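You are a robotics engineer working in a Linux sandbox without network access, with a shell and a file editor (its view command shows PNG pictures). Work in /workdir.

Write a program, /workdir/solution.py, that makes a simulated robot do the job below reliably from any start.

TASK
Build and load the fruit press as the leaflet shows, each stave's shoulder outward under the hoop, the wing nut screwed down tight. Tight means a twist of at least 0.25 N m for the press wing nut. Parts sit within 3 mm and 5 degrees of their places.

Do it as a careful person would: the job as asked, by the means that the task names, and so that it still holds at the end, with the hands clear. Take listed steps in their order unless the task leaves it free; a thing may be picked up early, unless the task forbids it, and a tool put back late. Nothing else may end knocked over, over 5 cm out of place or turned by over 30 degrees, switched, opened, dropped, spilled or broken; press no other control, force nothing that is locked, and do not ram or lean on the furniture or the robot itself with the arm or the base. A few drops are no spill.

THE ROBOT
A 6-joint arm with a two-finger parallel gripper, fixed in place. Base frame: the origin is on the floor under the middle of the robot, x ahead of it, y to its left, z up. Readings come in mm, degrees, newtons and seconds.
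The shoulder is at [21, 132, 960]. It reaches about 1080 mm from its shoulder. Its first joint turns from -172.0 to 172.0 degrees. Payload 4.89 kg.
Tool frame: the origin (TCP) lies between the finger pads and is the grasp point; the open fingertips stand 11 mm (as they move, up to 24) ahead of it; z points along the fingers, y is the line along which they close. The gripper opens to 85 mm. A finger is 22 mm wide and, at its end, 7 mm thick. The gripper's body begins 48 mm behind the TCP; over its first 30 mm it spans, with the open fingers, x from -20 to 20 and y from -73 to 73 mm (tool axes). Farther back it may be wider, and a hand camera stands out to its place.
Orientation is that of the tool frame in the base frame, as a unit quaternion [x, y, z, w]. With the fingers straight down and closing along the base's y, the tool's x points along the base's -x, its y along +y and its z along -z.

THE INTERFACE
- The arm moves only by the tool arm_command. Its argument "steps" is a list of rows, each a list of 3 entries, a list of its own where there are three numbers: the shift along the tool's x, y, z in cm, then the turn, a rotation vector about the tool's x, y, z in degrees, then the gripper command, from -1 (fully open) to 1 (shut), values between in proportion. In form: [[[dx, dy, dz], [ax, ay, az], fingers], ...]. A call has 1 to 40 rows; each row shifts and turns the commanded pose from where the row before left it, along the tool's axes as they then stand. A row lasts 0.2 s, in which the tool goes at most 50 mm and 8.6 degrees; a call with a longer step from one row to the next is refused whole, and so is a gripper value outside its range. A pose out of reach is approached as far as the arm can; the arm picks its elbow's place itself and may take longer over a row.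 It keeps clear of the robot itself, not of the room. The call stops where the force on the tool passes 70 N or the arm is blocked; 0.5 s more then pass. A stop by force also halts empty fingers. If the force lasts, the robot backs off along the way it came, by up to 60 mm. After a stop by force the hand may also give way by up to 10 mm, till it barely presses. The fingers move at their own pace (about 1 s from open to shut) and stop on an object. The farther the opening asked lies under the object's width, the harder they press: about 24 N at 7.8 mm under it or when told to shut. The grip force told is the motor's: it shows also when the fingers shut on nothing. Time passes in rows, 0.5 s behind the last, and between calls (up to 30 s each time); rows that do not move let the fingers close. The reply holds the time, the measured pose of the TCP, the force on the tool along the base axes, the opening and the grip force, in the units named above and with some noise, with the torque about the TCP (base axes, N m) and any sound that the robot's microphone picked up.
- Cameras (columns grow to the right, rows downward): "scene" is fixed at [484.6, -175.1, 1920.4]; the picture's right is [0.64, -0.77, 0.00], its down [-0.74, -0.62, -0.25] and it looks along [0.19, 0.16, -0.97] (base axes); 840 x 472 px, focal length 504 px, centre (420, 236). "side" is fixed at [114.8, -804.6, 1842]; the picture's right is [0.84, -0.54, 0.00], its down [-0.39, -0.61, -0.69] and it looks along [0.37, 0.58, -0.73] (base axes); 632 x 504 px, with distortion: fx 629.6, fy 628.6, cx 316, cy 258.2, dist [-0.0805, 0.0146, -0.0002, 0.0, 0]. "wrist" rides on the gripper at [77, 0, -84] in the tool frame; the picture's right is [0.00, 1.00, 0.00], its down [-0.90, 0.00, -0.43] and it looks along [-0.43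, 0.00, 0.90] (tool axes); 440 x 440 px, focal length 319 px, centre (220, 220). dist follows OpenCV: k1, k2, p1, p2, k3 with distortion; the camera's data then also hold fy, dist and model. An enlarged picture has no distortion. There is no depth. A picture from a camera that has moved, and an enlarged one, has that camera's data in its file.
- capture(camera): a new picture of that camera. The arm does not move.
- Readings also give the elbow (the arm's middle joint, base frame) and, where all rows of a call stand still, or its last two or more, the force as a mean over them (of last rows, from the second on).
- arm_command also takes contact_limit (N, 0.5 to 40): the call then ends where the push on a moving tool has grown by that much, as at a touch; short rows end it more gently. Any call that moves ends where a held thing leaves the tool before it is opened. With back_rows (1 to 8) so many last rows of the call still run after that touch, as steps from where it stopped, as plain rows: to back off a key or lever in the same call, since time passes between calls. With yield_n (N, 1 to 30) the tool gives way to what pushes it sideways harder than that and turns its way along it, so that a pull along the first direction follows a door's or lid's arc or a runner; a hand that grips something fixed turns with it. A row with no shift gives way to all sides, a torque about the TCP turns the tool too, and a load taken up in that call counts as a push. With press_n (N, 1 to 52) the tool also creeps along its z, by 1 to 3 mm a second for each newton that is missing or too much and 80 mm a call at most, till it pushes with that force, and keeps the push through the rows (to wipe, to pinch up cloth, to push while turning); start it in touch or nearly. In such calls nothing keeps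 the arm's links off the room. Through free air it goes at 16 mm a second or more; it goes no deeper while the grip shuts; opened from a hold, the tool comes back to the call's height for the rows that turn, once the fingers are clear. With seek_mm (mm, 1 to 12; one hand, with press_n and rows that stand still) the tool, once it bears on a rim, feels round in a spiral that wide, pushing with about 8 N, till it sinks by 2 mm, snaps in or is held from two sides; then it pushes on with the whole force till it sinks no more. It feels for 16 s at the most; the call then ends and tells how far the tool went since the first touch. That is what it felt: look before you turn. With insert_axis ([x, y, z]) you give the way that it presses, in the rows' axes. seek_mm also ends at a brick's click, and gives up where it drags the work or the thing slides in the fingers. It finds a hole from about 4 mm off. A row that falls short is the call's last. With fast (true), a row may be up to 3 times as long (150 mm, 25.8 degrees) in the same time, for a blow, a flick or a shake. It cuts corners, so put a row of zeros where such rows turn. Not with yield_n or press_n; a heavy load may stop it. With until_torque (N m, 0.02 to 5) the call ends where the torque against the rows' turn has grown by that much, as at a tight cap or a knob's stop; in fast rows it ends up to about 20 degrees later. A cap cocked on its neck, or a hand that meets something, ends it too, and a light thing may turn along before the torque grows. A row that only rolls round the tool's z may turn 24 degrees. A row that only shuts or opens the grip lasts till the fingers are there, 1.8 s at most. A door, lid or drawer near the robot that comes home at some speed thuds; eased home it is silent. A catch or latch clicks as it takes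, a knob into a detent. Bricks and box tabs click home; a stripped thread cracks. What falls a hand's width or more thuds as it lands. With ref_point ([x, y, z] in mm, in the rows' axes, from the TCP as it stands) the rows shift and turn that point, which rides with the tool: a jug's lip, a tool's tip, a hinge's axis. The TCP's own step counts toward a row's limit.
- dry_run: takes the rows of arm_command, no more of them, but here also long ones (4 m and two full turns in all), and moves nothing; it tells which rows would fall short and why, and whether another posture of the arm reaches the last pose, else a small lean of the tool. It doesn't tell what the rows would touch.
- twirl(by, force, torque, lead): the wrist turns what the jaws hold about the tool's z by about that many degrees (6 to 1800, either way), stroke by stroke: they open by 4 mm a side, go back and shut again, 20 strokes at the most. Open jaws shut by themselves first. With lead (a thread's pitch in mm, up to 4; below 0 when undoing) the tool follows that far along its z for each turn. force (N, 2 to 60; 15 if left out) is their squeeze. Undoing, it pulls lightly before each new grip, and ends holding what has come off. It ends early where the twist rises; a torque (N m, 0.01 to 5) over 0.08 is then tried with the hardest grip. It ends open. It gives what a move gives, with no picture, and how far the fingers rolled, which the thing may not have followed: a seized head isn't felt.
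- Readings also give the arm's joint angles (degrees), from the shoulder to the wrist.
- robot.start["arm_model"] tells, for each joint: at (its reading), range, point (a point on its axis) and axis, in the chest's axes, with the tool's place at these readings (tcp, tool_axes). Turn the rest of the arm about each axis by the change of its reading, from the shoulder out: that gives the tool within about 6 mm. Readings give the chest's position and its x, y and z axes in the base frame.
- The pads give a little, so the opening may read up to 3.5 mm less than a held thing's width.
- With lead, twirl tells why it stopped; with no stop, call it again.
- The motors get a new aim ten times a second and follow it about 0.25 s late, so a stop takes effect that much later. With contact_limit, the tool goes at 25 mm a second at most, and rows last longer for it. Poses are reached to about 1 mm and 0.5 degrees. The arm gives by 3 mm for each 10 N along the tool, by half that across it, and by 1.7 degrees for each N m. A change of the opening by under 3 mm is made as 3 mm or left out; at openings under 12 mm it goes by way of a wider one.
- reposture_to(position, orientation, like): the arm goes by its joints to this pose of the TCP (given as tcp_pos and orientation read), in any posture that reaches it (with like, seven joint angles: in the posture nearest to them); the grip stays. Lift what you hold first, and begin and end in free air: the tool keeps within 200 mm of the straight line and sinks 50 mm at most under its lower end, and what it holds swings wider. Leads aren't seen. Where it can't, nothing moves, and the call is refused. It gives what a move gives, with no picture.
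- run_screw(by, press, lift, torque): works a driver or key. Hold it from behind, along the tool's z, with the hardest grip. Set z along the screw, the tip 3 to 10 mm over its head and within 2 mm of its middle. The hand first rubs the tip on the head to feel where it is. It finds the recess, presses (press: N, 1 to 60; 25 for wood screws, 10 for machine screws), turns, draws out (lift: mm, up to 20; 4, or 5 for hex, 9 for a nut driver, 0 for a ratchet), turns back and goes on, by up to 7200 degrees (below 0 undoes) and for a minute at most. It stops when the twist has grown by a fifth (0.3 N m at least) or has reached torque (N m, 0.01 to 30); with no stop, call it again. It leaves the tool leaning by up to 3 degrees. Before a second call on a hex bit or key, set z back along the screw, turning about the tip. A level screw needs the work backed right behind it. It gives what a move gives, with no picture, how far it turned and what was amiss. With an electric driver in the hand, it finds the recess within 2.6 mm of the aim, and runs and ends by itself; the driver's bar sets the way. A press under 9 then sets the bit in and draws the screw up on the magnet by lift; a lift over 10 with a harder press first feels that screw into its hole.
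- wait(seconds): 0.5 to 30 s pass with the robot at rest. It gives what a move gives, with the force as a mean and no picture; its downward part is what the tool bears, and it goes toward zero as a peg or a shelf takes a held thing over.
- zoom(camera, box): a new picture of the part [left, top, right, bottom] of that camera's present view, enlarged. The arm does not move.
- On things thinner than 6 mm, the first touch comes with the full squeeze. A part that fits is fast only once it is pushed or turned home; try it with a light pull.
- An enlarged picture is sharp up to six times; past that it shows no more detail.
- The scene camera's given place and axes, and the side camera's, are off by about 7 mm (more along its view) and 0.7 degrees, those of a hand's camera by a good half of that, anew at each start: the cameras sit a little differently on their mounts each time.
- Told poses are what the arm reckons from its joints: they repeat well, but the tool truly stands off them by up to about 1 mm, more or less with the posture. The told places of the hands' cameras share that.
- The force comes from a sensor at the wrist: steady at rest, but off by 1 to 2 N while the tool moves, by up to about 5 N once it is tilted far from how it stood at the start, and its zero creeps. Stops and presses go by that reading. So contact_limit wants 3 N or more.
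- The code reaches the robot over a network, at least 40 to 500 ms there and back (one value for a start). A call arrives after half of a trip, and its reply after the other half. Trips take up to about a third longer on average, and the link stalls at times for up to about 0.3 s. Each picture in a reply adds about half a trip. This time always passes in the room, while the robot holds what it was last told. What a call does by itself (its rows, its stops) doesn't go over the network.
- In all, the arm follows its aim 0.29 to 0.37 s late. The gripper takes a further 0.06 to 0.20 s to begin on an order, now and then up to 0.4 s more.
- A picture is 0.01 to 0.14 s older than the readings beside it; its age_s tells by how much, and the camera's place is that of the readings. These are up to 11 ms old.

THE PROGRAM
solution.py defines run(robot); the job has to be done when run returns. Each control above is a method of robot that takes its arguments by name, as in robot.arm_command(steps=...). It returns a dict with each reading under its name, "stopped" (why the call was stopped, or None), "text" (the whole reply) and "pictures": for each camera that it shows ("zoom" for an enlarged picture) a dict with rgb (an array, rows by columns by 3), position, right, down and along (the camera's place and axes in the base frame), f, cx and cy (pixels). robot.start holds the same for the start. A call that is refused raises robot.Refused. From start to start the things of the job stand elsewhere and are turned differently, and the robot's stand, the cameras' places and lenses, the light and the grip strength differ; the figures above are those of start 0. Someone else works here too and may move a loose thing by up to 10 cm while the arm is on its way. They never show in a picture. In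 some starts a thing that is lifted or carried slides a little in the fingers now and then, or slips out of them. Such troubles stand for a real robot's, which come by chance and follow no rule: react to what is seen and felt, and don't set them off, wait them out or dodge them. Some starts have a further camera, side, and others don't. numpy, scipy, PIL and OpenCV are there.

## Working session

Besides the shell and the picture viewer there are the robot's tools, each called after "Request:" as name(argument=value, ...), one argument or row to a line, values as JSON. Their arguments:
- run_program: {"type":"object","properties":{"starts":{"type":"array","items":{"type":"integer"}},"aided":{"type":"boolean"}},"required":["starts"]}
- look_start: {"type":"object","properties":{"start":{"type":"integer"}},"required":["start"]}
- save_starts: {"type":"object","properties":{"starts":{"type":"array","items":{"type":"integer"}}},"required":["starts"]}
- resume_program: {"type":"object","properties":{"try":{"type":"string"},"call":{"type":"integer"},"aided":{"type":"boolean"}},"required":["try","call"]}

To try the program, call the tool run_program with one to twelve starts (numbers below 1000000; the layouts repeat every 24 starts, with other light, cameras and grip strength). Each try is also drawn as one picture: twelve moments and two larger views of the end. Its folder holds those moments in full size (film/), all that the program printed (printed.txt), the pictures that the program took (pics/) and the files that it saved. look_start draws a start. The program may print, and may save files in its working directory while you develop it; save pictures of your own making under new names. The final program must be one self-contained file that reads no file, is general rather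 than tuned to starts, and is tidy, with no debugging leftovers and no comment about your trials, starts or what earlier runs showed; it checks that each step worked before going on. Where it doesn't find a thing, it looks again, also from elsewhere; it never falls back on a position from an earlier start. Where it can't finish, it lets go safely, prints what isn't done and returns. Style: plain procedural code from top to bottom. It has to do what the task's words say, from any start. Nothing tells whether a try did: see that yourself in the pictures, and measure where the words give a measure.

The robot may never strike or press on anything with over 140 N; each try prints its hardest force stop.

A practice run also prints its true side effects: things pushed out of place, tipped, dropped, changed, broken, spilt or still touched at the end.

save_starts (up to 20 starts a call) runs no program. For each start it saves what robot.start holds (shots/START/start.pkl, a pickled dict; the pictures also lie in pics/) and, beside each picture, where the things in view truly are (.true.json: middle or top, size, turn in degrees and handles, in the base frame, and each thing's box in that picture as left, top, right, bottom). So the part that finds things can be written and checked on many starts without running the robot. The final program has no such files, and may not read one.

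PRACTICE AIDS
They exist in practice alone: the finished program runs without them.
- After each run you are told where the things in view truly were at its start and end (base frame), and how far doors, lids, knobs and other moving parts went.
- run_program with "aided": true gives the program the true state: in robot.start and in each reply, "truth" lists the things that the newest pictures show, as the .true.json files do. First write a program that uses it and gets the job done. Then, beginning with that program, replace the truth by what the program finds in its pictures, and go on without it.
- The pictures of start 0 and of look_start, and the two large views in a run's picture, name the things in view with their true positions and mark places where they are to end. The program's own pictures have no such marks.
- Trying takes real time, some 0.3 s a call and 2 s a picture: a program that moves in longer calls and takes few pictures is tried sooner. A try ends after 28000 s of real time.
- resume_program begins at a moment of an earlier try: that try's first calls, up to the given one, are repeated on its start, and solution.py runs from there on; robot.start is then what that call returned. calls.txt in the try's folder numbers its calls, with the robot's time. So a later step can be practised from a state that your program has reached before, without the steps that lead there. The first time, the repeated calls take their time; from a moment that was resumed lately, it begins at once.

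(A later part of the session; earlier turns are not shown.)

```bash
cd /workdir; cat src/d_cam.py src/e_fit.py src/h_look.py
```

```text
# ---------------------------------------------------------------- pictures

def take_view(job, target=None, radius=None):
    """A wrist picture; with a target, one that is enlarged to show that radius round it."""
    if target is None:
        picture = job["robot"].capture(camera="wrist")["pictures"]["wrist"]
    else:
        seen = CAMERA_AXES @ (apply(inverse(job["tool"]), target) - CAMERA_PLACE)
        half = int(np.clip(radius * CAMERA_FOCAL / seen[2], 40, CAMERA_SIZE / 2 - 10))
        middle = np.clip(CAMERA_SIZE / 2 + CAMERA_FOCAL * seen[:2] / seen[2], half, CAMERA_SIZE - half)
        box = [int(value) + side * half for side in (-1, 1) for value in middle]
        picture = job["robot"].zoom(camera="wrist", box=box)["pictures"]["zoom"]
    axes = np.transpose([picture["right"], picture["down"], picture["along"]])
    view = {"told": job["frame"] @ pose_from(Rotation.from_matrix(axes), picture["position"]),
            "f": picture["f"], "centre": np.array([picture["cx"], picture["cy"]]) - 0.5,
            "rgb": picture["rgb"], "tool": job["tool"], "width": job["width"]}
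    return prepare_view(job, view)


def log_colours(rgb):
    red, green, blue = np.log(cv2.GaussianBlur(rgb.astype(np.float32), (0, 0), 0.8) + 3).transpose(2, 0, 1)
    return np.dstack([red - green, blue - green, green])


def prepare_view(job, view):
    """Adds the true camera, the part of the picture that the hand leaves clear, and the colours; glare may be pale."""
    view["camera"] = nudged(view["told"], job["mount"])
    boxes = [box_corners(box) for box in hand_boxes(view["width"])[:8]]
    for box in boxes:
        box[:, 1] = np.copysign(np.maximum(abs(box[:, 1]), view["width"] / 2), box[:, 1].sum())
    boxes = [apply(view["tool"], box) for box in boxes]
    view["clear"] = 1 - cv2.dilate(hull_mask(view, boxes), np.ones((9, 9))).astype(np.float32)
    view["height"] = np.zeros_like(view["clear"])
    tints = log_colours(view["rgb"])
    view["brightness"] = tints[..., 2] + 0.6 * tints[..., 0]
    tints[..., :2] -= job["cast"]
    table = tints[..., 2][(norm(tints[..., :2]) < 0.03) & (view["clear"] > 0) & (tints[..., 2] > 4)]
    tints[..., 2] -= np.percentile(table, 55) if len(table) > 4000 else 5.0
    tints[..., :2] += np.maximum(tints[..., :1] - 0.6, 0) * np.float32([-1, 0.2])
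    a, b, level = tints.transpose(2, 0, 1)
    costs = {}
    for name, samples in COLOURS.items():
        cost = np.min([(a - red) ** 2 + (b - blue) ** 2 + 0.16 * (level - level.clip(low, high)) ** 2
                       for red, blue, low, high in samples], axis=0)
        costs[name] = cv2.morphologyEx(cost, cv2.MORPH_CLOSE, np.ones((5, 5))) if name in ("pale", "brown") else cost
    least = np.min(list(costs.values()), axis=0)
    odds = {name: np.exp((least - cost) / 0.005) for name, cost in costs.items()}
    view["colours"] = {name: value / sum(odds.values()) for name, value in odds.items()}
    glare = np.clip((view["rgb"][..., 1].astype(np.float32) - 240) / 10, 0, 1)
    view["colours"]["pale"] = np.maximum(view["colours"]["pale"], glare)
    view["tints"], view["likeness"] = tints * np.float32([1, 1, 0.25]), {}
    return view


def hull_mask(view, pieces):
    mask = np.zeros(view["rgb"].shape[:2], np.uint8)
    for piece in pieces:
        hull = cv2.convexHull(project(view, piece).clip(-9000, 9000).astype(np.float32))
        cv2.fillConvexPoly(mask, np.round(hull * 16).astype(np.int32), 1, shift=4)
    return mask


def project(view, points):
    seen = (points - view["camera"][:3, 3]) @ view["camera"][:3, :3]
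    return view["centre"] + view["f"] * seen[..., :2] / np.maximum(seen[..., 2:], 1.0)


def in_sight(view, points):
    """Whether points lie in the picture, and neither behind the hand nor behind a known thing."""
    pixels = project(view, points)
    return (sample(view["clear"], pixels) > 0.9) & (sample(view["height"], pixels) < points[:, 2] + 8)


def sample(image, pixels):
    """The image's values at a list or a table of pixel places."""
    if not len(pixels):
        return np.zeros(pixels.shape[:-1] + image.shape[2:])
    values = cv2.remap(image, pixels.reshape(len(pixels), -1, 2).astype(np.float32), None, cv2.INTER_LINEAR)
    return values.reshape(pixels.shape[:-1] + image.shape[2:])


# ---------------------------------------------------------------- fitting shapes to pictures

def middle_of(thing):
    return apply(thing["pose"], SHAPES[thing["kind"]]["middle"])


def points_of(thing):
    return apply(thing["pose"], SHAPES[thing["kind"]]["surface"])


def pieces_of(thing):
    return [apply(thing["pose"], piece) for piece in SHAPES[thing["kind"]]["pieces"]]


def stands(thing):
    return thing["pose"][2, 2] > 0.99


def score_of(thing):
    return thing["score"]


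def scale_at(view, place):
    """Pixels for each mm at a place."""
    return view["f"] / max(30.0, (place - view["camera"][:3, 3]) @ view["camera"][:3, 2])


def outline(thing, view):
    """Points along a thing's silhouette, and the outward direction in the picture at each."""
    pieces, points, normals = pieces_of(thing), [], []
    for piece in pieces:
        pixels = project(view, piece)
        order = cv2.convexHull(pixels.astype(np.float32), returnPoints=False)[:, 0]
        onward = np.append(order[1:], order[0])
        sides = pixels[onward] - pixels[order]
        lengths = norm(sides)
        ends = np.cumsum(lengths)
        marks = np.arange(2.0, ends[-1], max(3.0, ends[-1] / 120))
        index = np.searchsorted(ends, marks)
        share = ((ends[index] - marks) / lengths[index])[:, None]
        points.append(share * piece[order[index]] + (1 - share) * piece[onward[index]])
        normals.append(sides[index, ::-1] * (1, -1) / lengths[index, None])
    points, normals = np.vstack(points), np.vstack(normals)
    outer = sample(hull_mask(view, pieces), project(view, points) + 2.5 * normals) == 0
    return points[outer], normals[outer]


def kindred(colour, view):
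    """How well each pixel suits a colour, or one that it may take on in strong light or in shade."""
    return sum(view["colours"][other] for other in (WOODS if colour in WOODS else [colour]))


def likeness(name, view):
    """An image of the tints, and of how well each pixel suits a kind of thing."""
    colour = SHAPES[name]["colour"]
    if colour not in view["likeness"]:
        suits = cv2.dilate(2 * kindred(colour, view) + view["colours"][colour], np.ones((3, 3)))
        view["likeness"][colour] = np.dstack([view["tints"], suits])
    return view["likeness"][colour]


def silhouette_edges(thing, view):
    return *outline(thing, view), likeness(thing["kind"], view)


def top_edges(thing, view):
    """The base's top faces, which are told from what lies round them by their brightness."""
    points, ways = apply(thing["pose"], BASE_EDGES[0]), BASE_EDGES[1] @ thing["pose"][:3, :3].T
    pixels = project(view, points)
    normals = (project(view, points + np.cross(UP, ways)) - pixels)[:, ::-1] * (-1, 1)
    normals *= np.sign(np.sum((project(view, points + ways) - pixels) * normals, axis=1))[:, None]
    return points, normals / norm(normals)[:, None], view["brightness"]


def find_edges(view, points, normals, image, reach, step):
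    """Where the image falls most along each normal, and by how much."""
    offsets = np.arange(-reach - step, reach + step + 0.1, 0.5)
    lines = project(view, points)[:, None] + normals[:, None] * offsets[:, None]
    profile = np.cumsum(sample(image, lines), axis=1)
    span = int(2 * step)
    inner = (profile[:, span:-span] - profile[:, :-2 * span]) / span
    outer = (profile[:, 2 * span:] - profile[:, span:-span]) / span
    falls = inner - outer if image.ndim == 2 else inner[..., 3] * norm((inner - outer)[..., :3])
    offsets = offsets[span:-span] + 0.25
    best = np.argmax(falls * (1 - 0.3 * (offsets / reach) ** 2), axis=1)
    found = project(view, points) + normals * offsets[best][:, None]
    clear = np.minimum(*(sample(view["clear"], found + side * step * normals) for side in (-1, 1))) > 0.9
    return found, np.where(clear & (best > 0) & (best < len(offsets) - 1), falls[np.arange(len(best)), best], 0)


def fit(thing, views, spread, reaches, edges=silhouette_edges, mount=None, about=None):
    """Moves a thing's pose till its edges lie on those in the pictures.

    spread tells how far it may move along and round the axes of about; reaches, how far off edges are
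    sought in each round. With mount, the camera's error is fitted too, and returned.
    """
    about = pose(middle_of(thing)) if about is None else about
    start = inverse(about) @ thing["pose"]
    spread = np.r_[spread, MOUNT_SPREAD if mount is not None else []]
    change = np.r_[np.zeros(6), mount if mount is not None else []]
    for reach in reaches:
        found = []
        for view in views:
            points, normals, image = edges(thing, view)
            scale = scale_at(view, middle_of(thing))
            pixels, falls = find_edges(view, points, normals, image, max(1.5, reach * scale), max(2.0, scale))
            keep = (falls > 0.15) & in_sight(view, points)
            found.append((view, points[keep], normals[keep] / scale, pixels[keep], np.minimum(falls[keep], 0.5)))
        weight = np.concatenate([entry[-1] for entry in found])
        back = inverse(thing["pose"])

        def gaps(values):
            shift = nudged(about, values[:6]) @ start @ back
            for view in views if mount is not None else []:
                view["camera"] = nudged(view["told"], values[6:])
            return np.concatenate([np.sum((project(view, apply(shift, points)) - pixels) * normals, axis=1)
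                                   for view, points, normals, pixels, _ in found])

        slopes = np.array([gaps(change + 0.01 * unit) for unit in np.eye(len(change))])
        now = gaps(change)
        slopes, step = (slopes - now) / 0.01, np.zeros(len(change))
        for _ in range(5):
            trust = weight / (1 + ((now + step @ slopes) / (0.25 * reach + 0.15)) ** 2) / (0.2 * reach) ** 2
            step = -np.linalg.solve((slopes * trust) @ slopes.T + np.diag(spread ** -2.0),
                                    (slopes * trust) @ now + change / spread ** 2)
        change += step
        gaps(change)
        thing["pose"] = nudged(about, change[:6]) @ start
    return change[6:]


# ---------------------------------------------------------------- looking round

def find_base(job, height, yaw):
    """Finds the red base with the hand at a height and a yaw, and the table's colour round the base."""
    move(job, column(job, job["aim"], [height - job["aim"][2, 3]]))
    job["mount"], views = np.zeros(6), []
    for row in ([(590, 170), (620, 0), (590, -170)], [(480, -420), (450, 0), (480, 420)]):
        for x, y in row:
            move(job, swing_path(job["arm"], job["aim"], tool_pose((x, y, height), yaw)))
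            views.append(take_view(job))
        low = np.array([400, -600, height - 650])
        volume = evidence(views, [view["colours"]["red"] for view in views], low, low + (700, 1200, 400), 10.0) ** 2
        radii = norm(np.stack(np.mgrid[-12:13, -12:13], axis=-1)) * 10
        disc = np.where(radii < 92, 1.0, -0.5 * (radii < 120)) / np.sum(radii < 92)
        response = cv2.filter2D(np.ascontiguousarray(volume), -1, disc)
        if response.max() > 0.4:
            break
    else:
        return None
    top = low + 10 * np.array(np.unravel_index(response.argmax(), response.shape))
    ring = top + [radius * direction(angle) for radius in range(130, 260, 8) for angle in range(0, 360, 3)] - 45 * UP
    tints = np.vstack([sample(log_colours(view["rgb"]), project(view, ring))[in_sight(view, ring), :2]
                       for view in views])
    job["cast"] = np.median(tints, axis=0)
    for radius in (0.1, 0.05, 0.03):
        job["cast"] = np.median(tints[norm(tints - job["cast"]) < radius], axis=0)
    views = [prepare_view(job, view) for view in views]
    guesses = [pose(top - 45 * UP, yaw) for yaw in range(0, 360, 30)]
    return best_fit("base", guesses, views, (30, 30, 30, 0.01, 0.01, 20), (20, 14, 9, 6, 4))


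def red_limbs(frame, views):
    """How red the views are where the base would have its feet and its spout in a pose."""
    points = SHAPES["base"]["surface"]
    points = apply(frame, points[norm(points[:, :2]) > 100])
    return np.mean(np.concatenate([sample(view["colours"]["red"], project(view, points))[in_sight(view, points)]
                                   for view in views]))


def fit_base(job, base, views):
    """Fits the base's pose and the error of the camera's mount. Gives the share of its edges that fit."""
    spread, fits = (20, 20, 20, 0.01, 0.01, 5), []
    rough = fit(base, views, spread, (12, 8, 6, 4, 3), mount=job["mount"])
    for yaw in range(0, 180, 6):
        turned = dict(base, pose=base["pose"] @ pose(yaw=yaw))
        for view in views:
            view["camera"] = nudged(view["told"], rough)
        mount = fit(turned, views, spread, (3, 2, 2, 1.5, 1, 1, 0.7, 0.7), top_edges, rough)
        match = np.mean([find_edges(view, *top_edges(turned, view), 2, 2)[1] > 0.15 for view in views])
        fits.append((match, turned["pose"], mount))
    match, frame, job["mount"] = max(fits, key=lambda one: one[0])
    base["pose"] = max(frame, frame @ pose(yaw=180), key=lambda one: red_limbs(one, views))
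    return match


def note_press(job, base):
    job["table"], job["press"] = base["pose"][2, 3], base["pose"] @ pose(FLOOR_OVER_TABLE * UP)
    job["things"] = [base, {"kind": "spindle", "pose": job["press"]}]


def calibrate(job, base):
    """Measures the base from all sides and squares the working frame with it. False where its edges don't fit."""
    note_press(job, base)
    top, views = apply(base["pose"], 55 * UP), []
    for side, distance, slant, aside in ((100, 300, 25, 0), (0, 360, 25, 120), (0, 380, 6, 0), (0, 290, 25, 0),
                                         (0, 310, 48, 0), (0, 360, 25, -120), (-80, 300, 25, 0), (-155, 300, 25, 0)):
        look_from(job, top + (0, aside, 0), side, distance, slant)
        views.append(take_view(job, top, 115))
    match = fit_base(job, base, views)
    skew = wrapped(heading(base["pose"][:3, 0]), 90)
    base["pose"] = turn_frame(job, skew if match > 0.7 and abs(skew) < 35 else 0) @ base["pose"]
    note_press(job, base)
    return match > 0.7


def find_press(job):
    """Finds the base where the scene camera looks and measures it; if need be with a second look."""
    scene, height = job["robot"].start["pictures"]["scene"], job["tool"][2, 3]
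    eye, along = np.array(scene["position"]), np.array(scene["along"])
    turn_frame(job, heading(eye + along * (height - 400 - eye[2]) / along[2]))
    for yaw in (0, 25):
        base = find_base(job, height, yaw)
        if base and calibrate(job, base):
            return True
    return False


def survey(job, side=0.0):
    """Looks over the whole table from a side, and notes what is on it."""
    middle, views = np.r_[job["press"][:2, 3], job["table"]], []
    for x, turn, row in ((-70, 20, range(-520, 601, 220)), (170, -20, range(580, -521, -220))):
        for y in row:
            look_from(job, middle + (x, y, 0), side + turn, 440)
            views.append(take_view(job))
    low, high = middle + (-330, -750, 0), middle + (460, 800, 190)
    if "edges" not in job:
        map_table(job, views, low, high)
    look_again(job, views, low + 2 * UP, high, 8)


def inspect(job, place, sides=(-50, 50), distance=280, slant=CAMERA_TILT):
    """Looks at a place from near by."""
    target, views = np.r_[place[:2], max(place[2], job["table"] + 25)], []
    for side in sides:
        look_from(job, target, side, distance, slant)
        views.append(take_view(job))
    low = np.r_[place[:2] - 170, job["table"] + 2]
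    look_again(job, views, low, low + (340, 340, 190), 3)
    return views


def press_views(job, height, sides):
    target, views = apply(job["press"], height * UP), []
    for side in sides:
        look_from(job, target, side, 270)
        views.append(take_view(job, target, 110))
    return views


def inspect_press(job):
    """Looks into the press from all round, for parts that lie loose in it."""
    views, low = press_views(job, 70, (-140, -45, 45, 140)), np.r_[job["press"][:2, 3] - 80, job["table"] + 30]
    look_again(job, views, low, low + (160, 160, 170), 3)
    if filled(job, "the staves") and short_of(job, ["block"]):
        search_basket(job, views)
    if short_of(job, ["wing nut"]):
        search_spindle(job, views)
    return views


def look_anew(job, thing):
    """Forgets a thing that may be other than it seems, and looks for it afresh."""
    forget(job, thing)
    if in_press(job, thing):
        inspect_press(job)
    else:
        inspect(job, middle_of(thing), (-80, 0, 80), 330)


def study(job, thing):
    """Looks at a thing before it is taken, and from more sides if it has tumbled. False where it isn't there."""
    if in_press(job, thing):
        inspect_press(job)
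    elif stands(thing):
        inspect(job, middle_of(thing))
    if is_known(job, thing) and not (stands(thing) or in_press(job, thing)):
        inspect(job, middle_of(thing), (-125, -45, 45, 125), 240, 38)
    return is_known(job, thing)
```

```bash
cd /workdir; cat src/g_plan.py; cat dev/t43.py
```

```text
# ---------------------------------------------------------------- planning grips

def grip_at(point, width, yaw=90, cost=0.0, lean=135, twist=0, roll=0):
    """A family of grips: the point between the pads, the width there and how far the hand may lean.

    yaw and roll set the line that the fingers close along; by twist the thing is left to turn into line.
    """
    return {"point": point, "width": width, "yaw": yaw, "cost": cost, "lean": lean, "twist": twist, "roll": roll}


GRIPS = {
    "pulp bundle": [grip_at((-0.3, side * 22, 56), 39.7, lean=30) for side in (-1, 1)]
    + [grip_at((-2.2, side * 30, 56), 37.2, cost=4, lean=15) for side in (-1, 1)]
    + [grip_at((0, 0, 48), 41)]
    + [grip_at((x, 0, 30), 61, 0, cost=9, lean=180, roll=90) for x in (-16, 0, 16)],
    "board": [grip_at((-0.7, side * 22, 12), 43.2, lean=30) for side in (-1, 1)]
    + [grip_at((-2.1, side * 31, 12), 40.4, cost=4, lean=15) for side in (-1, 1)]
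    + [grip_at((0, 0, 12), 44.4)]
    + [grip_at((x, y, 7), 14, 0, cost=9, lean=180, roll=90) for x, y in ((17, 0), (-17, 0), (-10, 25), (-10, -25))],
    "stave": [grip_at((-1.8, 0, 92), 10, lean=15), grip_at((-1.8, 0, 94.5), 10, cost=0.5)]
    + [grip_at((-1.8, 0, 94.5), 10, cost=4 + abs(twist) / 6, lean=60, twist=twist)
       for twist in (-45, -30, -15, 15, 30, 45)]
    + [grip_at((-2, 0, 90), 29.6, 0, cost=3)]
    + [grip_at((0, 0, height), width, yaw, cost=4 + abs(height - 58) / 14)
       for yaw, width in ((90, 13.4), (0, 29.6)) for height in (8, 24, 40, 58, 72)],
    "hoop": [grip_at((side * 85, 0, 12), 16, 0, lean=45) for side in (-1, 1)]
    + [grip_at(70.4 * direction(yaw) + 17 * UP, 4.6, yaw + 90, cost=7, lean=45)
       for yaw in range(0, 360, 15) if yaw % 180],
    "block": [grip_at((offset, 0, 22), 22, 0, cost=abs(offset) / 15) for offset in (-28, -22, 0, 22, 28)]
    + [grip_at((side * offset, 0, 22), 22, 0, cost=5, lean=15) for side in (-1, 1) for offset in (16, 18, 20, 24, 26)]
    + [grip_at((side * offset, 0, 26.5), 22, 0, cost=9, lean=15) for side in (-1, 1) for offset in (12, 18, 21, 24, 27)]
    + [grip_at((0, 0, 22), 78, cost=6, lean=60)],
    "wing nut": [grip_at((0, 0, 22), 36, 0, lean=180)]
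    + [grip_at((0, 0, 22), 36, yaw, cost=2, lean=30) for yaw in (-30, 30)]
    + [grip_at((0, y, 18), 36, 0, cost=9, lean=180, roll=90) for y in (-15, 15)]
    + [grip_at((0, 0, 3), 60, cost=10, lean=180)]
    + [grip_at((side * 54, 0, 27), 18, yaw, cost=12, lean=60) for side in (-1, 1) for yaw in (-30, 0, 30)],
}


def obstacles(job, *ignored):
    return np.vstack([points_of(thing) for thing in job["things"] if not any(thing is other for other in ignored)])


def around(points, place, radius):
    return points[norm(points[:, :2] - place[:2]) < radius]


def clearance(job, tool, width, points, held=None):
    """The least gap, up to 25 mm, that the hand, the wrist and a held thing leave to the points and the table."""
    boxes = hand_boxes(width)
    slack = np.repeat([0.0, 4.0], [8, len(boxes) - 8])
    lowest = tool[2, 3] + np.minimum(boxes[:, 0] * tool[2, :3], boxes[:, 1] * tool[2, :3]).sum(1)
    gaps = [25.0, (lowest[8:] - job["table"]).min() - 8]
    local = apply(inverse(tool), points)
    near = local[np.all((local > boxes[:, 0].min(0) - 25) & (local < boxes[:, 1].max(0) + 25), axis=1)]
    if len(near):
        gaps.append((norm(np.maximum(np.maximum(boxes[:, :1] - near, near - boxes[:, 1:]), 0)).min(1) - slack).min())
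    joints = np.vstack([posture(job["arm"], tool)["joints"], apply(tool, (0, 0, -170))])
    high = points[points[:, 2] > joints[:, 2].min() - 95][::2]
    gaps.append(joints[:, 2].min() - job["table"] - 80)
    for a, b in zip(joints, joints[1:]) if len(high) else ():
        share = np.clip((high - a) @ (b - a) / norm(b - a) ** 2, 0, 1)
        gaps.append(norm(high - a - np.outer(share, b - a)).min() - 70)
    if held:
        kind = SHAPES[held["kind"]]
        near = apply(held["grip"], local)
        near = near[np.all(abs(near - kind["middle"]) < np.ptp(kind["corners"], axis=0) / 2 + 25, axis=1)]
        if len(near):
            gaps.append(outside(kind["planes"], near).min())
    return min(gaps)


def lowest_finger(tool, width):
    return min(apply(tool, box_corners(box))[:, 2].min() for box in hand_boxes(width)[:8])


def way_out(tool):
    """The steepest way up that leads along the pads."""
    way = UP - tool[:3, 1] * tool[2, 1]
    return way / norm(way)


def way_back(tool):
    """The level shift that draws leaning fingers out from under a thing."""
    return -55 * direction(heading(tool[:3, 2]))


def column(job, tool, heights):
    return [drawn_in(job["arm"], shifted(tool, height * way_out(tool))) for height in heights]


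def fits_hand(thing, tool, span):
    """Whether a thing keeps off the palm, and is no wider than a span between the pads."""
    aside, across, ahead = apply(inverse(tool), points_of(thing)).T
    too_wide = (abs(aside) < 9) & (ahead < fingertip(span) - 2) & (abs(abs(across) - span / 2 - 14) < 10)
    return not np.any(too_wide | (abs(aside) < 22) & (ahead < -28))


def grips_for(job, thing):
    """The ways to take a thing as it lies, cheapest first; "grip" is the tool's pose in the thing's frame."""
    grips, frame = [], thing["pose"]
    for family, side in itertools.product(GRIPS[thing["kind"]], (0, 180)):
        width, twist, pads = family["width"], family["twist"], pose(family["point"], roll=family["roll"])
        span = width + 26 * abs(direction(twist)[1])
        for lean in range(-family["lean"], family["lean"] + 1, 15) if frame[2, 2] > 0.99 or not twist else ():
            tool = frame @ pads @ tool_pose(ORIGIN, family["yaw"] + side + twist, lean)
            tool = tool @ pose((11 - fingertip(width)) * UP)
            if lean_of(tool) > MOST_LEAN or abs(tool[2, 1]) > 0.6:
                continue
            lift = max(0.0, job["table"] + 1.5 - lowest_finger(tool, width))
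            tool = shifted(tool, lift * way_out(tool))
            if lift < 13 and fits_hand(thing, tool, span):
                unseen = max(0.0, -apply(inverse(tool), middle_of(thing))[0] - 45)
                misses = sum(norm(tool[:3, 3] - place) < 10 for place in thing.get("missed", ()))
                grips.append({"kind": thing["kind"], "tool": tool,
                              "cost": family["cost"] + lean_cost(tool) + unseen / 30 + 4 * misses,
                              "grip": inverse(frame @ pads @ pose(yaw=twist) @ inverse(pads)) @ tool,
                              "width": width, "span": span, "rough": family["cost"] > 6})
    return sorted(grips, key=lambda grip: grip["cost"])


def lean_of(tool):
    return np.degrees(np.arccos(np.clip(-tool[2, 2], -1, 1)))


def lean_cost(tool):
    return (lean_of(tool) / 15) ** 1.5 / 2


def room_to_take(job, grip, points):
    """The gap that the hand has in coming down for a grip, and the best opening for that."""
    tool = grip["tool"]
    if not reachable(job["arm"], shifted(tool, 30 * UP)):
        return 0.0, 0.0
    rooms = [(min(clearance(job, tool, opening, points), (opening - grip["span"]) / 2), opening)
             for opening in np.minimum(grip["span"] + np.array([22, 14, 9, 6, 4]), FULLY_OPEN)]
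    room, opening = max(rooms, key=lambda one: (one[0] > LEAST_GAP, one[0] - 0.15 * one[1]))
    for frame in column(job, tool, (20, 45, 80)):
        if room > 0:
            room = min(room, clearance(job, frame, opening, points))
    return room, opening


def room_to_set(job, goal, grip, points):
    """The gap that the hand has when it lets a thing go at a goal, and leaves."""
    tool = goal["pose"] @ grip["grip"]
    if lean_of(tool) > (2.5 if goal["threaded"] else MOST_LEAN) or grip["rough"] and "place" in goal:
        return 0.0
    shifts = [ORIGIN, 20 * UP, 50 * UP] + [way_back(tool)] * goal["tilted"]
    if lowest_finger(tool, grip["width"]) < job["table"] + 1:
        return 0.0
    if not all(reachable(job["arm"], shifted(tool, shift)) for shift in (ORIGIN, shifts[-1], 110 * UP)):
        return 0.0
    return min(clearance(job, shifted(tool, shift), grip["width"] + RELEASE, points) for shift in shifts)


def make_goal(frame, cost, **more):
    """A pose to set a thing in. It sinks in there by entry, and waits for that at door's way from it.

    facing is a further cost, by the way that the hand's camera faces.
    """
    return {"pose": frame, "cost": cost, "entry": 0.0, "door": ORIGIN, "facing": ORIGIN,
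            "threaded": False, "tilted": False, **more}


def plan_move(job, thing, goals, *ignored, grips=None):
    """The cheapest grip that takes a thing and sets it at one of the goals, or None."""
    points, best = obstacles(job, thing, *ignored), None
    nearby = around(points, middle_of(thing), 400)
    scenes = [around(points, goal["pose"][:3, 3], 400) for goal in goals]
    least = min((goal["cost"] - norm(goal["facing"]) for goal in goals), default=0)
    for grip in (grips or grips_for(job, thing)) if goals else ():
        if best and grip["cost"] + least + 1.5 >= best["total"]:
            break
        room, opening = room_to_take(job, grip, nearby)
        for goal, scene in zip(goals, scenes) if room > (LEAST_GAP if in_press(job, thing) else ROOM_TO_TAKE) else ():
            tool = goal["pose"] @ grip["grip"]
            turn = abs(posture(job["arm"], tool)["roll"] - posture(job["arm"], grip["tool"])["roll"])
            total = grip["cost"] + 12 / room + turn / 300
            total += goal["cost"] + lean_cost(tool) + tool[:3, 0] @ goal["facing"]
            if not best or total + 0.4 < best["total"]:
                gap = room_to_set(job, goal, grip, scene)
                if gap > LEAST_GAP and (not best or total + 4 / gap < best["total"]):
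                    best = dict(grip, opening=opening, goal=goal, total=total + 4 / gap)
    return best


def free_spots(job, thing, attitude):
    """Goals on the bare table where a thing would rest in an attitude, clear of all else and within easy reach."""
    kind, spots = SHAPES[thing["kind"]], job["bare"][::7]
    reach = norm(spots - job["arm"]["axis"][:2])
    spots = spots[on_table(job, spots, 70) & (reach > 480) & (reach < 820)]
    resting = let_down(job, thing["kind"], shifted(attitude, -attitude[:3, 3]))
    resting[:2, 3] -= apply(resting, kind["middle"])[:2]
    others = obstacles(job, thing)[::9, :2]
    room = np.array([norm(others - spot).min() for spot in spots]) - norm(apply(resting, kind["corners"])[:, :2]).max()
    away = norm(spots - middle_of(thing)[:2])
    costs = away / 150 + 200 / np.clip(room, 1, 80) + 2 * ~on_table(job, spots, 130)
    costs += 9 * (away < 90) * (stands(thing) == stands({"pose": resting}))
    goals = []
    while len(goals) < 32 and costs.min() < 20:
        spot, cost = spots[costs.argmin()], costs.min()
        goals += [make_goal(pose((*spot, 0), yaw) @ resting, cost) for yaw in range(0, 360, 45)]
        costs[norm(spots - spot) < 60] = 99
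    return goals


def room_to_drag(job, tool, shift, points):
    frames = column(job, tool, (60, 30)) + [shifted(tool, share * shift) for share in (0, 0.3, 0.6, 1, 1.25)]
    return all(reachable(job["arm"], frame) and clearance(job, frame, 0, points) > 3 for frame in frames)


def plan_drag(job, thing):
    """Where to press the shut fingers on a fallen thing, and the shift that draws it into the open; or None."""
    points, own = around(obstacles(job, thing), middle_of(thing), 400), points_of(thing)
    if own[:, 2].min() > job["table"] + 10 or stands(thing) and np.ptp(own[:, 2]) > 50:
        return None
    solid, outlines, best, most = KDTree(points), KDTree(points[:, :2]), None, -np.inf
    least = min(3.0, solid.query(own)[0].min()) - 0.5
    shifts = [length * direction(angle) for length in (50, 90) for angle in range(0, 360, 10)]
    shifts = [shift for shift in shifts if on_table(job, middle_of(thing) + shift, 60)
              and all(solid.query(own[::3] + share * shift)[0].min() > least for share in (0.1, 0.25, 0.5, 0.75, 1))]
    rooms = [np.mean(np.minimum(outlines.query((own[::9] + shift)[:, :2])[0], 80)) for shift in shifts]
    axis = thing["pose"][:3, np.ptp(SHAPES[thing["kind"]]["corners"], axis=0).argmax()]
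    for offset, yaw, lean in itertools.product((0, -14, 14, -28, 28), range(0, 360, 30), (0, 20)):
        place = middle_of(thing) + offset * axis
        place[2] = around(own, place, 10)[:, 2].max(initial=job["table"])
        tool = tool_pose(place, yaw, lean) @ pose(-fingertip(0) * UP)
        for index in np.argsort(rooms)[::-1][:8]:
            merit = rooms[index] - abs(offset) / 2 - lean / 4
            if merit > most and room_to_drag(job, tool, shifts[index], points):
                best, most = (tool, shifts[index]), merit
    return best


def tipping_attitude(grip, lean):
    """How a hand with a lean holds a thing nearest to upright; None where it would fall back from there."""
    kind, way = SHAPES[grip["kind"]], direction(heading(grip["grip"][:3, 2]))
    attitude = pose_from(Rotation.from_rotvec(max(0, lean_of(grip["grip"]) - lean) * np.cross(UP, way), degrees=True))
    corners = apply(attitude, kind["corners"])
    overhang = (apply(attitude, kind["surface"].mean(0)) - corners[corners[:, 2].argmin()]) @ way
    return attitude if overhang < 3 and attitude[2, 2] > 0.25 else None


def plan_righting(job, thing, *ignored):
    """A plan that turns a fallen thing squarely over an edge, so far that it tips upright when let go; or None."""
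    points = around(obstacles(job, thing, *ignored), middle_of(thing), 400)
    grips = [grip for grip in grips_for(job, thing) if abs(grip["grip"][1, 2]) < 0.1 or grip["kind"] == "wing nut"]
    for lean, grip in itertools.product((59, 48, 37), grips):
        attitude = tipping_attitude(grip, lean)
        if attitude is not None and room_to_take(job, grip, points)[0] > LEAST_GAP:
            goals = [dict(goal, tilted=True) for goal in free_spots(job, thing, attitude)]
            if plan := plan_move(job, thing, goals, *ignored, grips=[grip]):
                return plan
    return None


# ---------------------------------------------------------------- planning paths

def travel(job, goal):
    """Moves the hand to a pose in free air, over all that stands between."""
    points, held = obstacles(job), job["held"]
    width = job["width"] if held else max(job["width"], job["opening"])
    lowest = max(job["aim"][2, 3], goal[2, 3])
    if norm(goal[:2, 3] - job["aim"][:2, 3]) > 60:
        lowest = max(lowest, job["table"] + 145)
    for height in lowest + np.arange(0, 300, 20):
        out, back = ([drawn_in(job["arm"], shifted(end, lift * UP)) for lift in np.linspace(0, height - end[2, 3], 4)]
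                     for end in (job["aim"], goal))
        across = swing_path(job["arm"], out[-1], back[-1])
        if all(clearance(job, frame, width, points, held) > 16 for frame in across[:-1]):
            break
    out, back = (way[1:] + way[-1:] if way[-1][2, 3] - way[0][2, 3] > 3 else [] for way in (out, back))
    return move(job, out + across + back[::-1] + [goal])


def look_from(job, target, side, distance, slant=CAMERA_TILT):
    """Takes the camera to where it sees a target from that side of the line from the robot."""
    radial = heading(target - job["arm"]["axis"])
    eye = target + distance * (np.cos(np.radians(slant)) * UP - np.sin(np.radians(slant)) * direction(radial + side))
    while True:
        sight = target - eye
        tool = tool_pose(ORIGIN, heading(sight), np.degrees(np.arctan2(norm(sight[:2]), -sight[2])) - CAMERA_TILT)
        tool[:3, 3] = eye - apply(tool, CAMERA_PLACE)
        pull = drawn_in(job["arm"], tool, 8)[:3, 3] - tool[:3, 3]
        if norm(pull):
            eye = eye + 10 * pull / norm(pull)
        elif job["things"] and clearance(job, tool, FULLY_OPEN, obstacles(job)) < 20:
            eye = eye + 10 * UP
        else:
            break
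    job["opening"] = job["opening"] if job["held"] else FULLY_OPEN
    return travel(job, tool)


def open_way(job, start, goal):
    """Points along a way for the held thing that keeps off other things and, the more when high, the table's edges."""
    cell, low, held = 10.0, job["bare"].min(0) - 60, job["held"]
    places = low + cell * np.stack(np.indices(((job["bare"].max(0) + 60 - low) // cell).astype(int)), axis=-1)
    heights, points = np.zeros(places.shape[:2]), obstacles(job)

    def index(place):
        return tuple(np.clip(np.round((place[..., :2] - low) / cell).astype(int), 0, np.array(heights.shape) - 1).T)

    def widened(radius):
        span = np.arange(-(radius // cell), radius // cell + 1) * cell
        return ndimage.maximum_filter(heights, footprint=np.hypot(*np.meshgrid(span, span)) <= radius)

    np.maximum.at(heights, index(points), points[:, 2] - job["table"])
    half_size = norm(SHAPES[held["kind"]]["corners"][:, :2]).max()
    lift = np.maximum(widened(half_size + 22), widened(75) - held["grip"][2, 3] - 25)
    edge = (places @ job["edges"][:, :2].T + job["edges"][:, 2]).max(-1)
    costs = 1 + ndimage.gaussian_filter(lift, 1) / 20 * np.maximum(1, 6 + edge / 42)
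    costs += widened(70) / 150 + np.maximum(0, edge / 60 + 2) ** 2
    costs += np.maximum(0, abs(norm(places - job["arm"]["axis"][:2]) - 660) - 220) / 10
    steps = np.array([(i, j) for i in (-1, 0, 1) for j in (-1, 0, 1) if i or j])
    total = np.full(costs.shape, np.inf)
    for _ in range(sum(costs.shape)):
        total[index(goal)] = 0
        options = np.array([np.roll(total, -step, (0, 1)) + np.hypot(*step) * costs for step in steps])
        total = options.min(0)
    way = [index(start)]
    while way[-1] != index(goal):
        way.append(tuple((way[-1] + steps[options[:, *way[-1]].argmin()]) % costs.shape))
    way = ndimage.gaussian_filter1d(places[tuple(np.transpose(way))], 1.5, axis=0, mode="nearest")
    return np.vstack([start[:2], way[2:-2], goal[:2]])


def poses_along(kind, way, start, goal, turn, delay):
    """A thing's poses along a way, at the height of the start; it turns by an angle on the middle stretch."""
    marks = np.r_[0, np.cumsum(norm(np.diff(way, axis=0)))]
    first, last = max(min(40, marks[-1] / 3), delay * marks[-1]), marks[-1] - min(45, marks[-1] / 3)
    unturned = pose(yaw=-turn) @ goal
    count = int(max((last - first) / 20, np.hypot(turn, norm(turn_between(start, unturned))) / 7)) + 2
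    stations = np.r_[np.linspace(0, first, int(first / 15) + 2)[:-1], np.linspace(first, last, count),
                     np.linspace(last, marks[-1], 6)[1:]]
    frames = []
    for mark in stations:
        share = np.clip((mark - first) / max(last - first, 1e-6), 0, 1)
        frame = pose(yaw=share * turn) @ blend(start, unturned, share)
        middle = [np.interp(mark, marks, way[:, 0]), np.interp(mark, marks, way[:, 1]), apply(start, kind["middle"])[2]]
        frames.append(shifted(frame, middle - apply(frame, kind["middle"])))
    return frames, np.clip(np.minimum(stations, marks[-1] - stations) / 3, 2, 15)


def lowest_safe(job, tool, margin, points):
    """How high the tool has to be for the hand and the held thing to keep a margin from the points."""
    held = job["held"]
    corners = apply(tool @ inverse(held["grip"]), SHAPES[held["kind"]]["corners"])
    hanging = tool[2, 3] - min(corners[:, 2].min(), lowest_finger(tool, job["width"]))
    points = around(points, tool[:3, 3], 330)
    height = around(points, tool[:3, 3], 200)[:, 2].max(initial=job["table"]) + hanging + 25
    while height > job["table"] + hanging:
        gap = clearance(job, shifted(tool, (height - tool[2, 3]) * UP), job["width"], points, held) - margin
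        if gap < 0:
            return height + 3
        height -= max(3, gap)
    return job["table"] + hanging


def slide_out(job):
    """Slides the held thing out from under or beside whatever would catch it as it is lifted."""
    tool, points = job["aim"], around(obstacles(job), job["aim"][:3, 3], 300)

    def gap(shifts):
        return min(clearance(job, shifted(tool, shift), job["width"], points, job["held"]) for shift in shifts)

    def gap_above(shift):
        return gap(shift + height * UP for height in (6, 14, 24, 36))

    least = min(2.0, gap([ORIGIN]) - 0.5)
    for length in (12, 24, 40) if gap_above(ORIGIN) < 2 else ():
        shifts = [length * direction(angle) + UP for angle in range(0, 360, 20)]
        shifts = [shift for shift in shifts if reachable(job["arm"], shifted(tool, shift))
                  and gap(share * shift for share in (0.25, 0.5, 0.75, 1)) > least]
        if shifts and gap_above(best := max(shifts, key=gap_above)) > 4:
            move(job, [shifted(tool, best)], step=4, contact_limit=TOUCH)
            break


def carry(job, goal):
    """Carries the held thing to a pose, low and round what stands about.

    The hoop, which may swing down, and what comes out of the press, which may be caught, are carried by touch.
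    """
    held, kind, points = job["held"], SHAPES[job["held"]["kind"]], obstacles(job)
    start, end = job["aim"] @ inverse(held["grip"]), apply(goal, kind["middle"])
    way = open_way(job, apply(start, kind["middle"]), end)
    change = Rotation.from_matrix(goal[:3, :3] @ start[:3, :3].T).as_quat()
    turn = wrapped(2 * heading(change[[3, 2]]))
    for angle, delay in itertools.product((turn, turn - np.copysign(360, turn)), (0, 0.3, 0.55)):
        frames, margins = poses_along(kind, way, start, goal, angle, delay)
        tools = [frame @ held["grip"] for frame in frames]
        if all(reachable(job["arm"], tool, 1) and tool[2, 2] < -0.4 for tool in tools):
            break
    else:
        return move(job, column(job, job["aim"], (5, 20, 50)), step=25) and travel(job, goal @ held["grip"])
    heights = np.array([lowest_safe(job, tool, margin, points) for tool, margin in zip(tools, margins)]) + 7
    heights[:3] = np.maximum(heights[:3], job["aim"][2, 3] + 6)
    heights[-6:] = np.maximum(heights[-6:], (goal @ held["grip"])[2, 3])
    heights = ndimage.grey_closing(ndimage.maximum_filter1d(heights, 3), 5)
    path = [drawn_in(job["arm"], shifted(tool, (height - tool[2, 3]) * UP), 1) for tool, height in zip(tools, heights)]
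    limit = TOUCH + 1 if held["kind"] == "hoop" else 2.5 * TOUCH if over_press(job, start[:3, 3]) else None
    guard = {"contact_limit": limit} if limit else {}
    if move(job, column(job, job["aim"], [4]) + path[:-4], step=21, **guard):
        return move(job, path[-4:] + [goal @ held["grip"]], step=10, contact_limit=TOUCH)
    passed = np.argmin([norm(tool[:3, 3] - job["tool"][:3, 3]) for tool in path])
    move(job, path[:passed][:-4:-1], step=10, contact_limit=2 * TOUCH)
    return False
exec(open('t25.py').read().split("if __name__")[0])
import re
for r in sys.argv[2:]:
    L=open(glob.glob('/workdir/runs/%s*'%r)[0]+'/log.txt').read()
    for n in re.findall(r'#(\d+) t\d+ +CHECK \w+ hoop',L)[-1:]:
        n=int(n); job=_resume(None,r,n); vs=V(r,[n-2,n]); o=[]
        tr=[apply(job['frame'],t['centre']) for v in vs for t in v['truth'] or [] if t['name']=='oak stave']
        for t in sorted((t for t in placed(job) if t['kind']=='stave'),key=lambda t:t['place']):
            cover(job['things'],vs,t); f=best_fit('stave',[t['goal']],vs,eval(sys.argv[1]),(4,3,2,1.5,1))
            e=apply(inverse(t['goal']),middle_of(f))-SHAPES['stave']['middle']
            te=min((apply(inverse(t['goal']),c)-SHAPES['stave']['middle'] for c in tr),key=norm) if tr else [9]
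            o.append('%.1f(%.0f)s%d'%(e[0],te[0],100*f['score']))
        print(r,' '.join(o))
```

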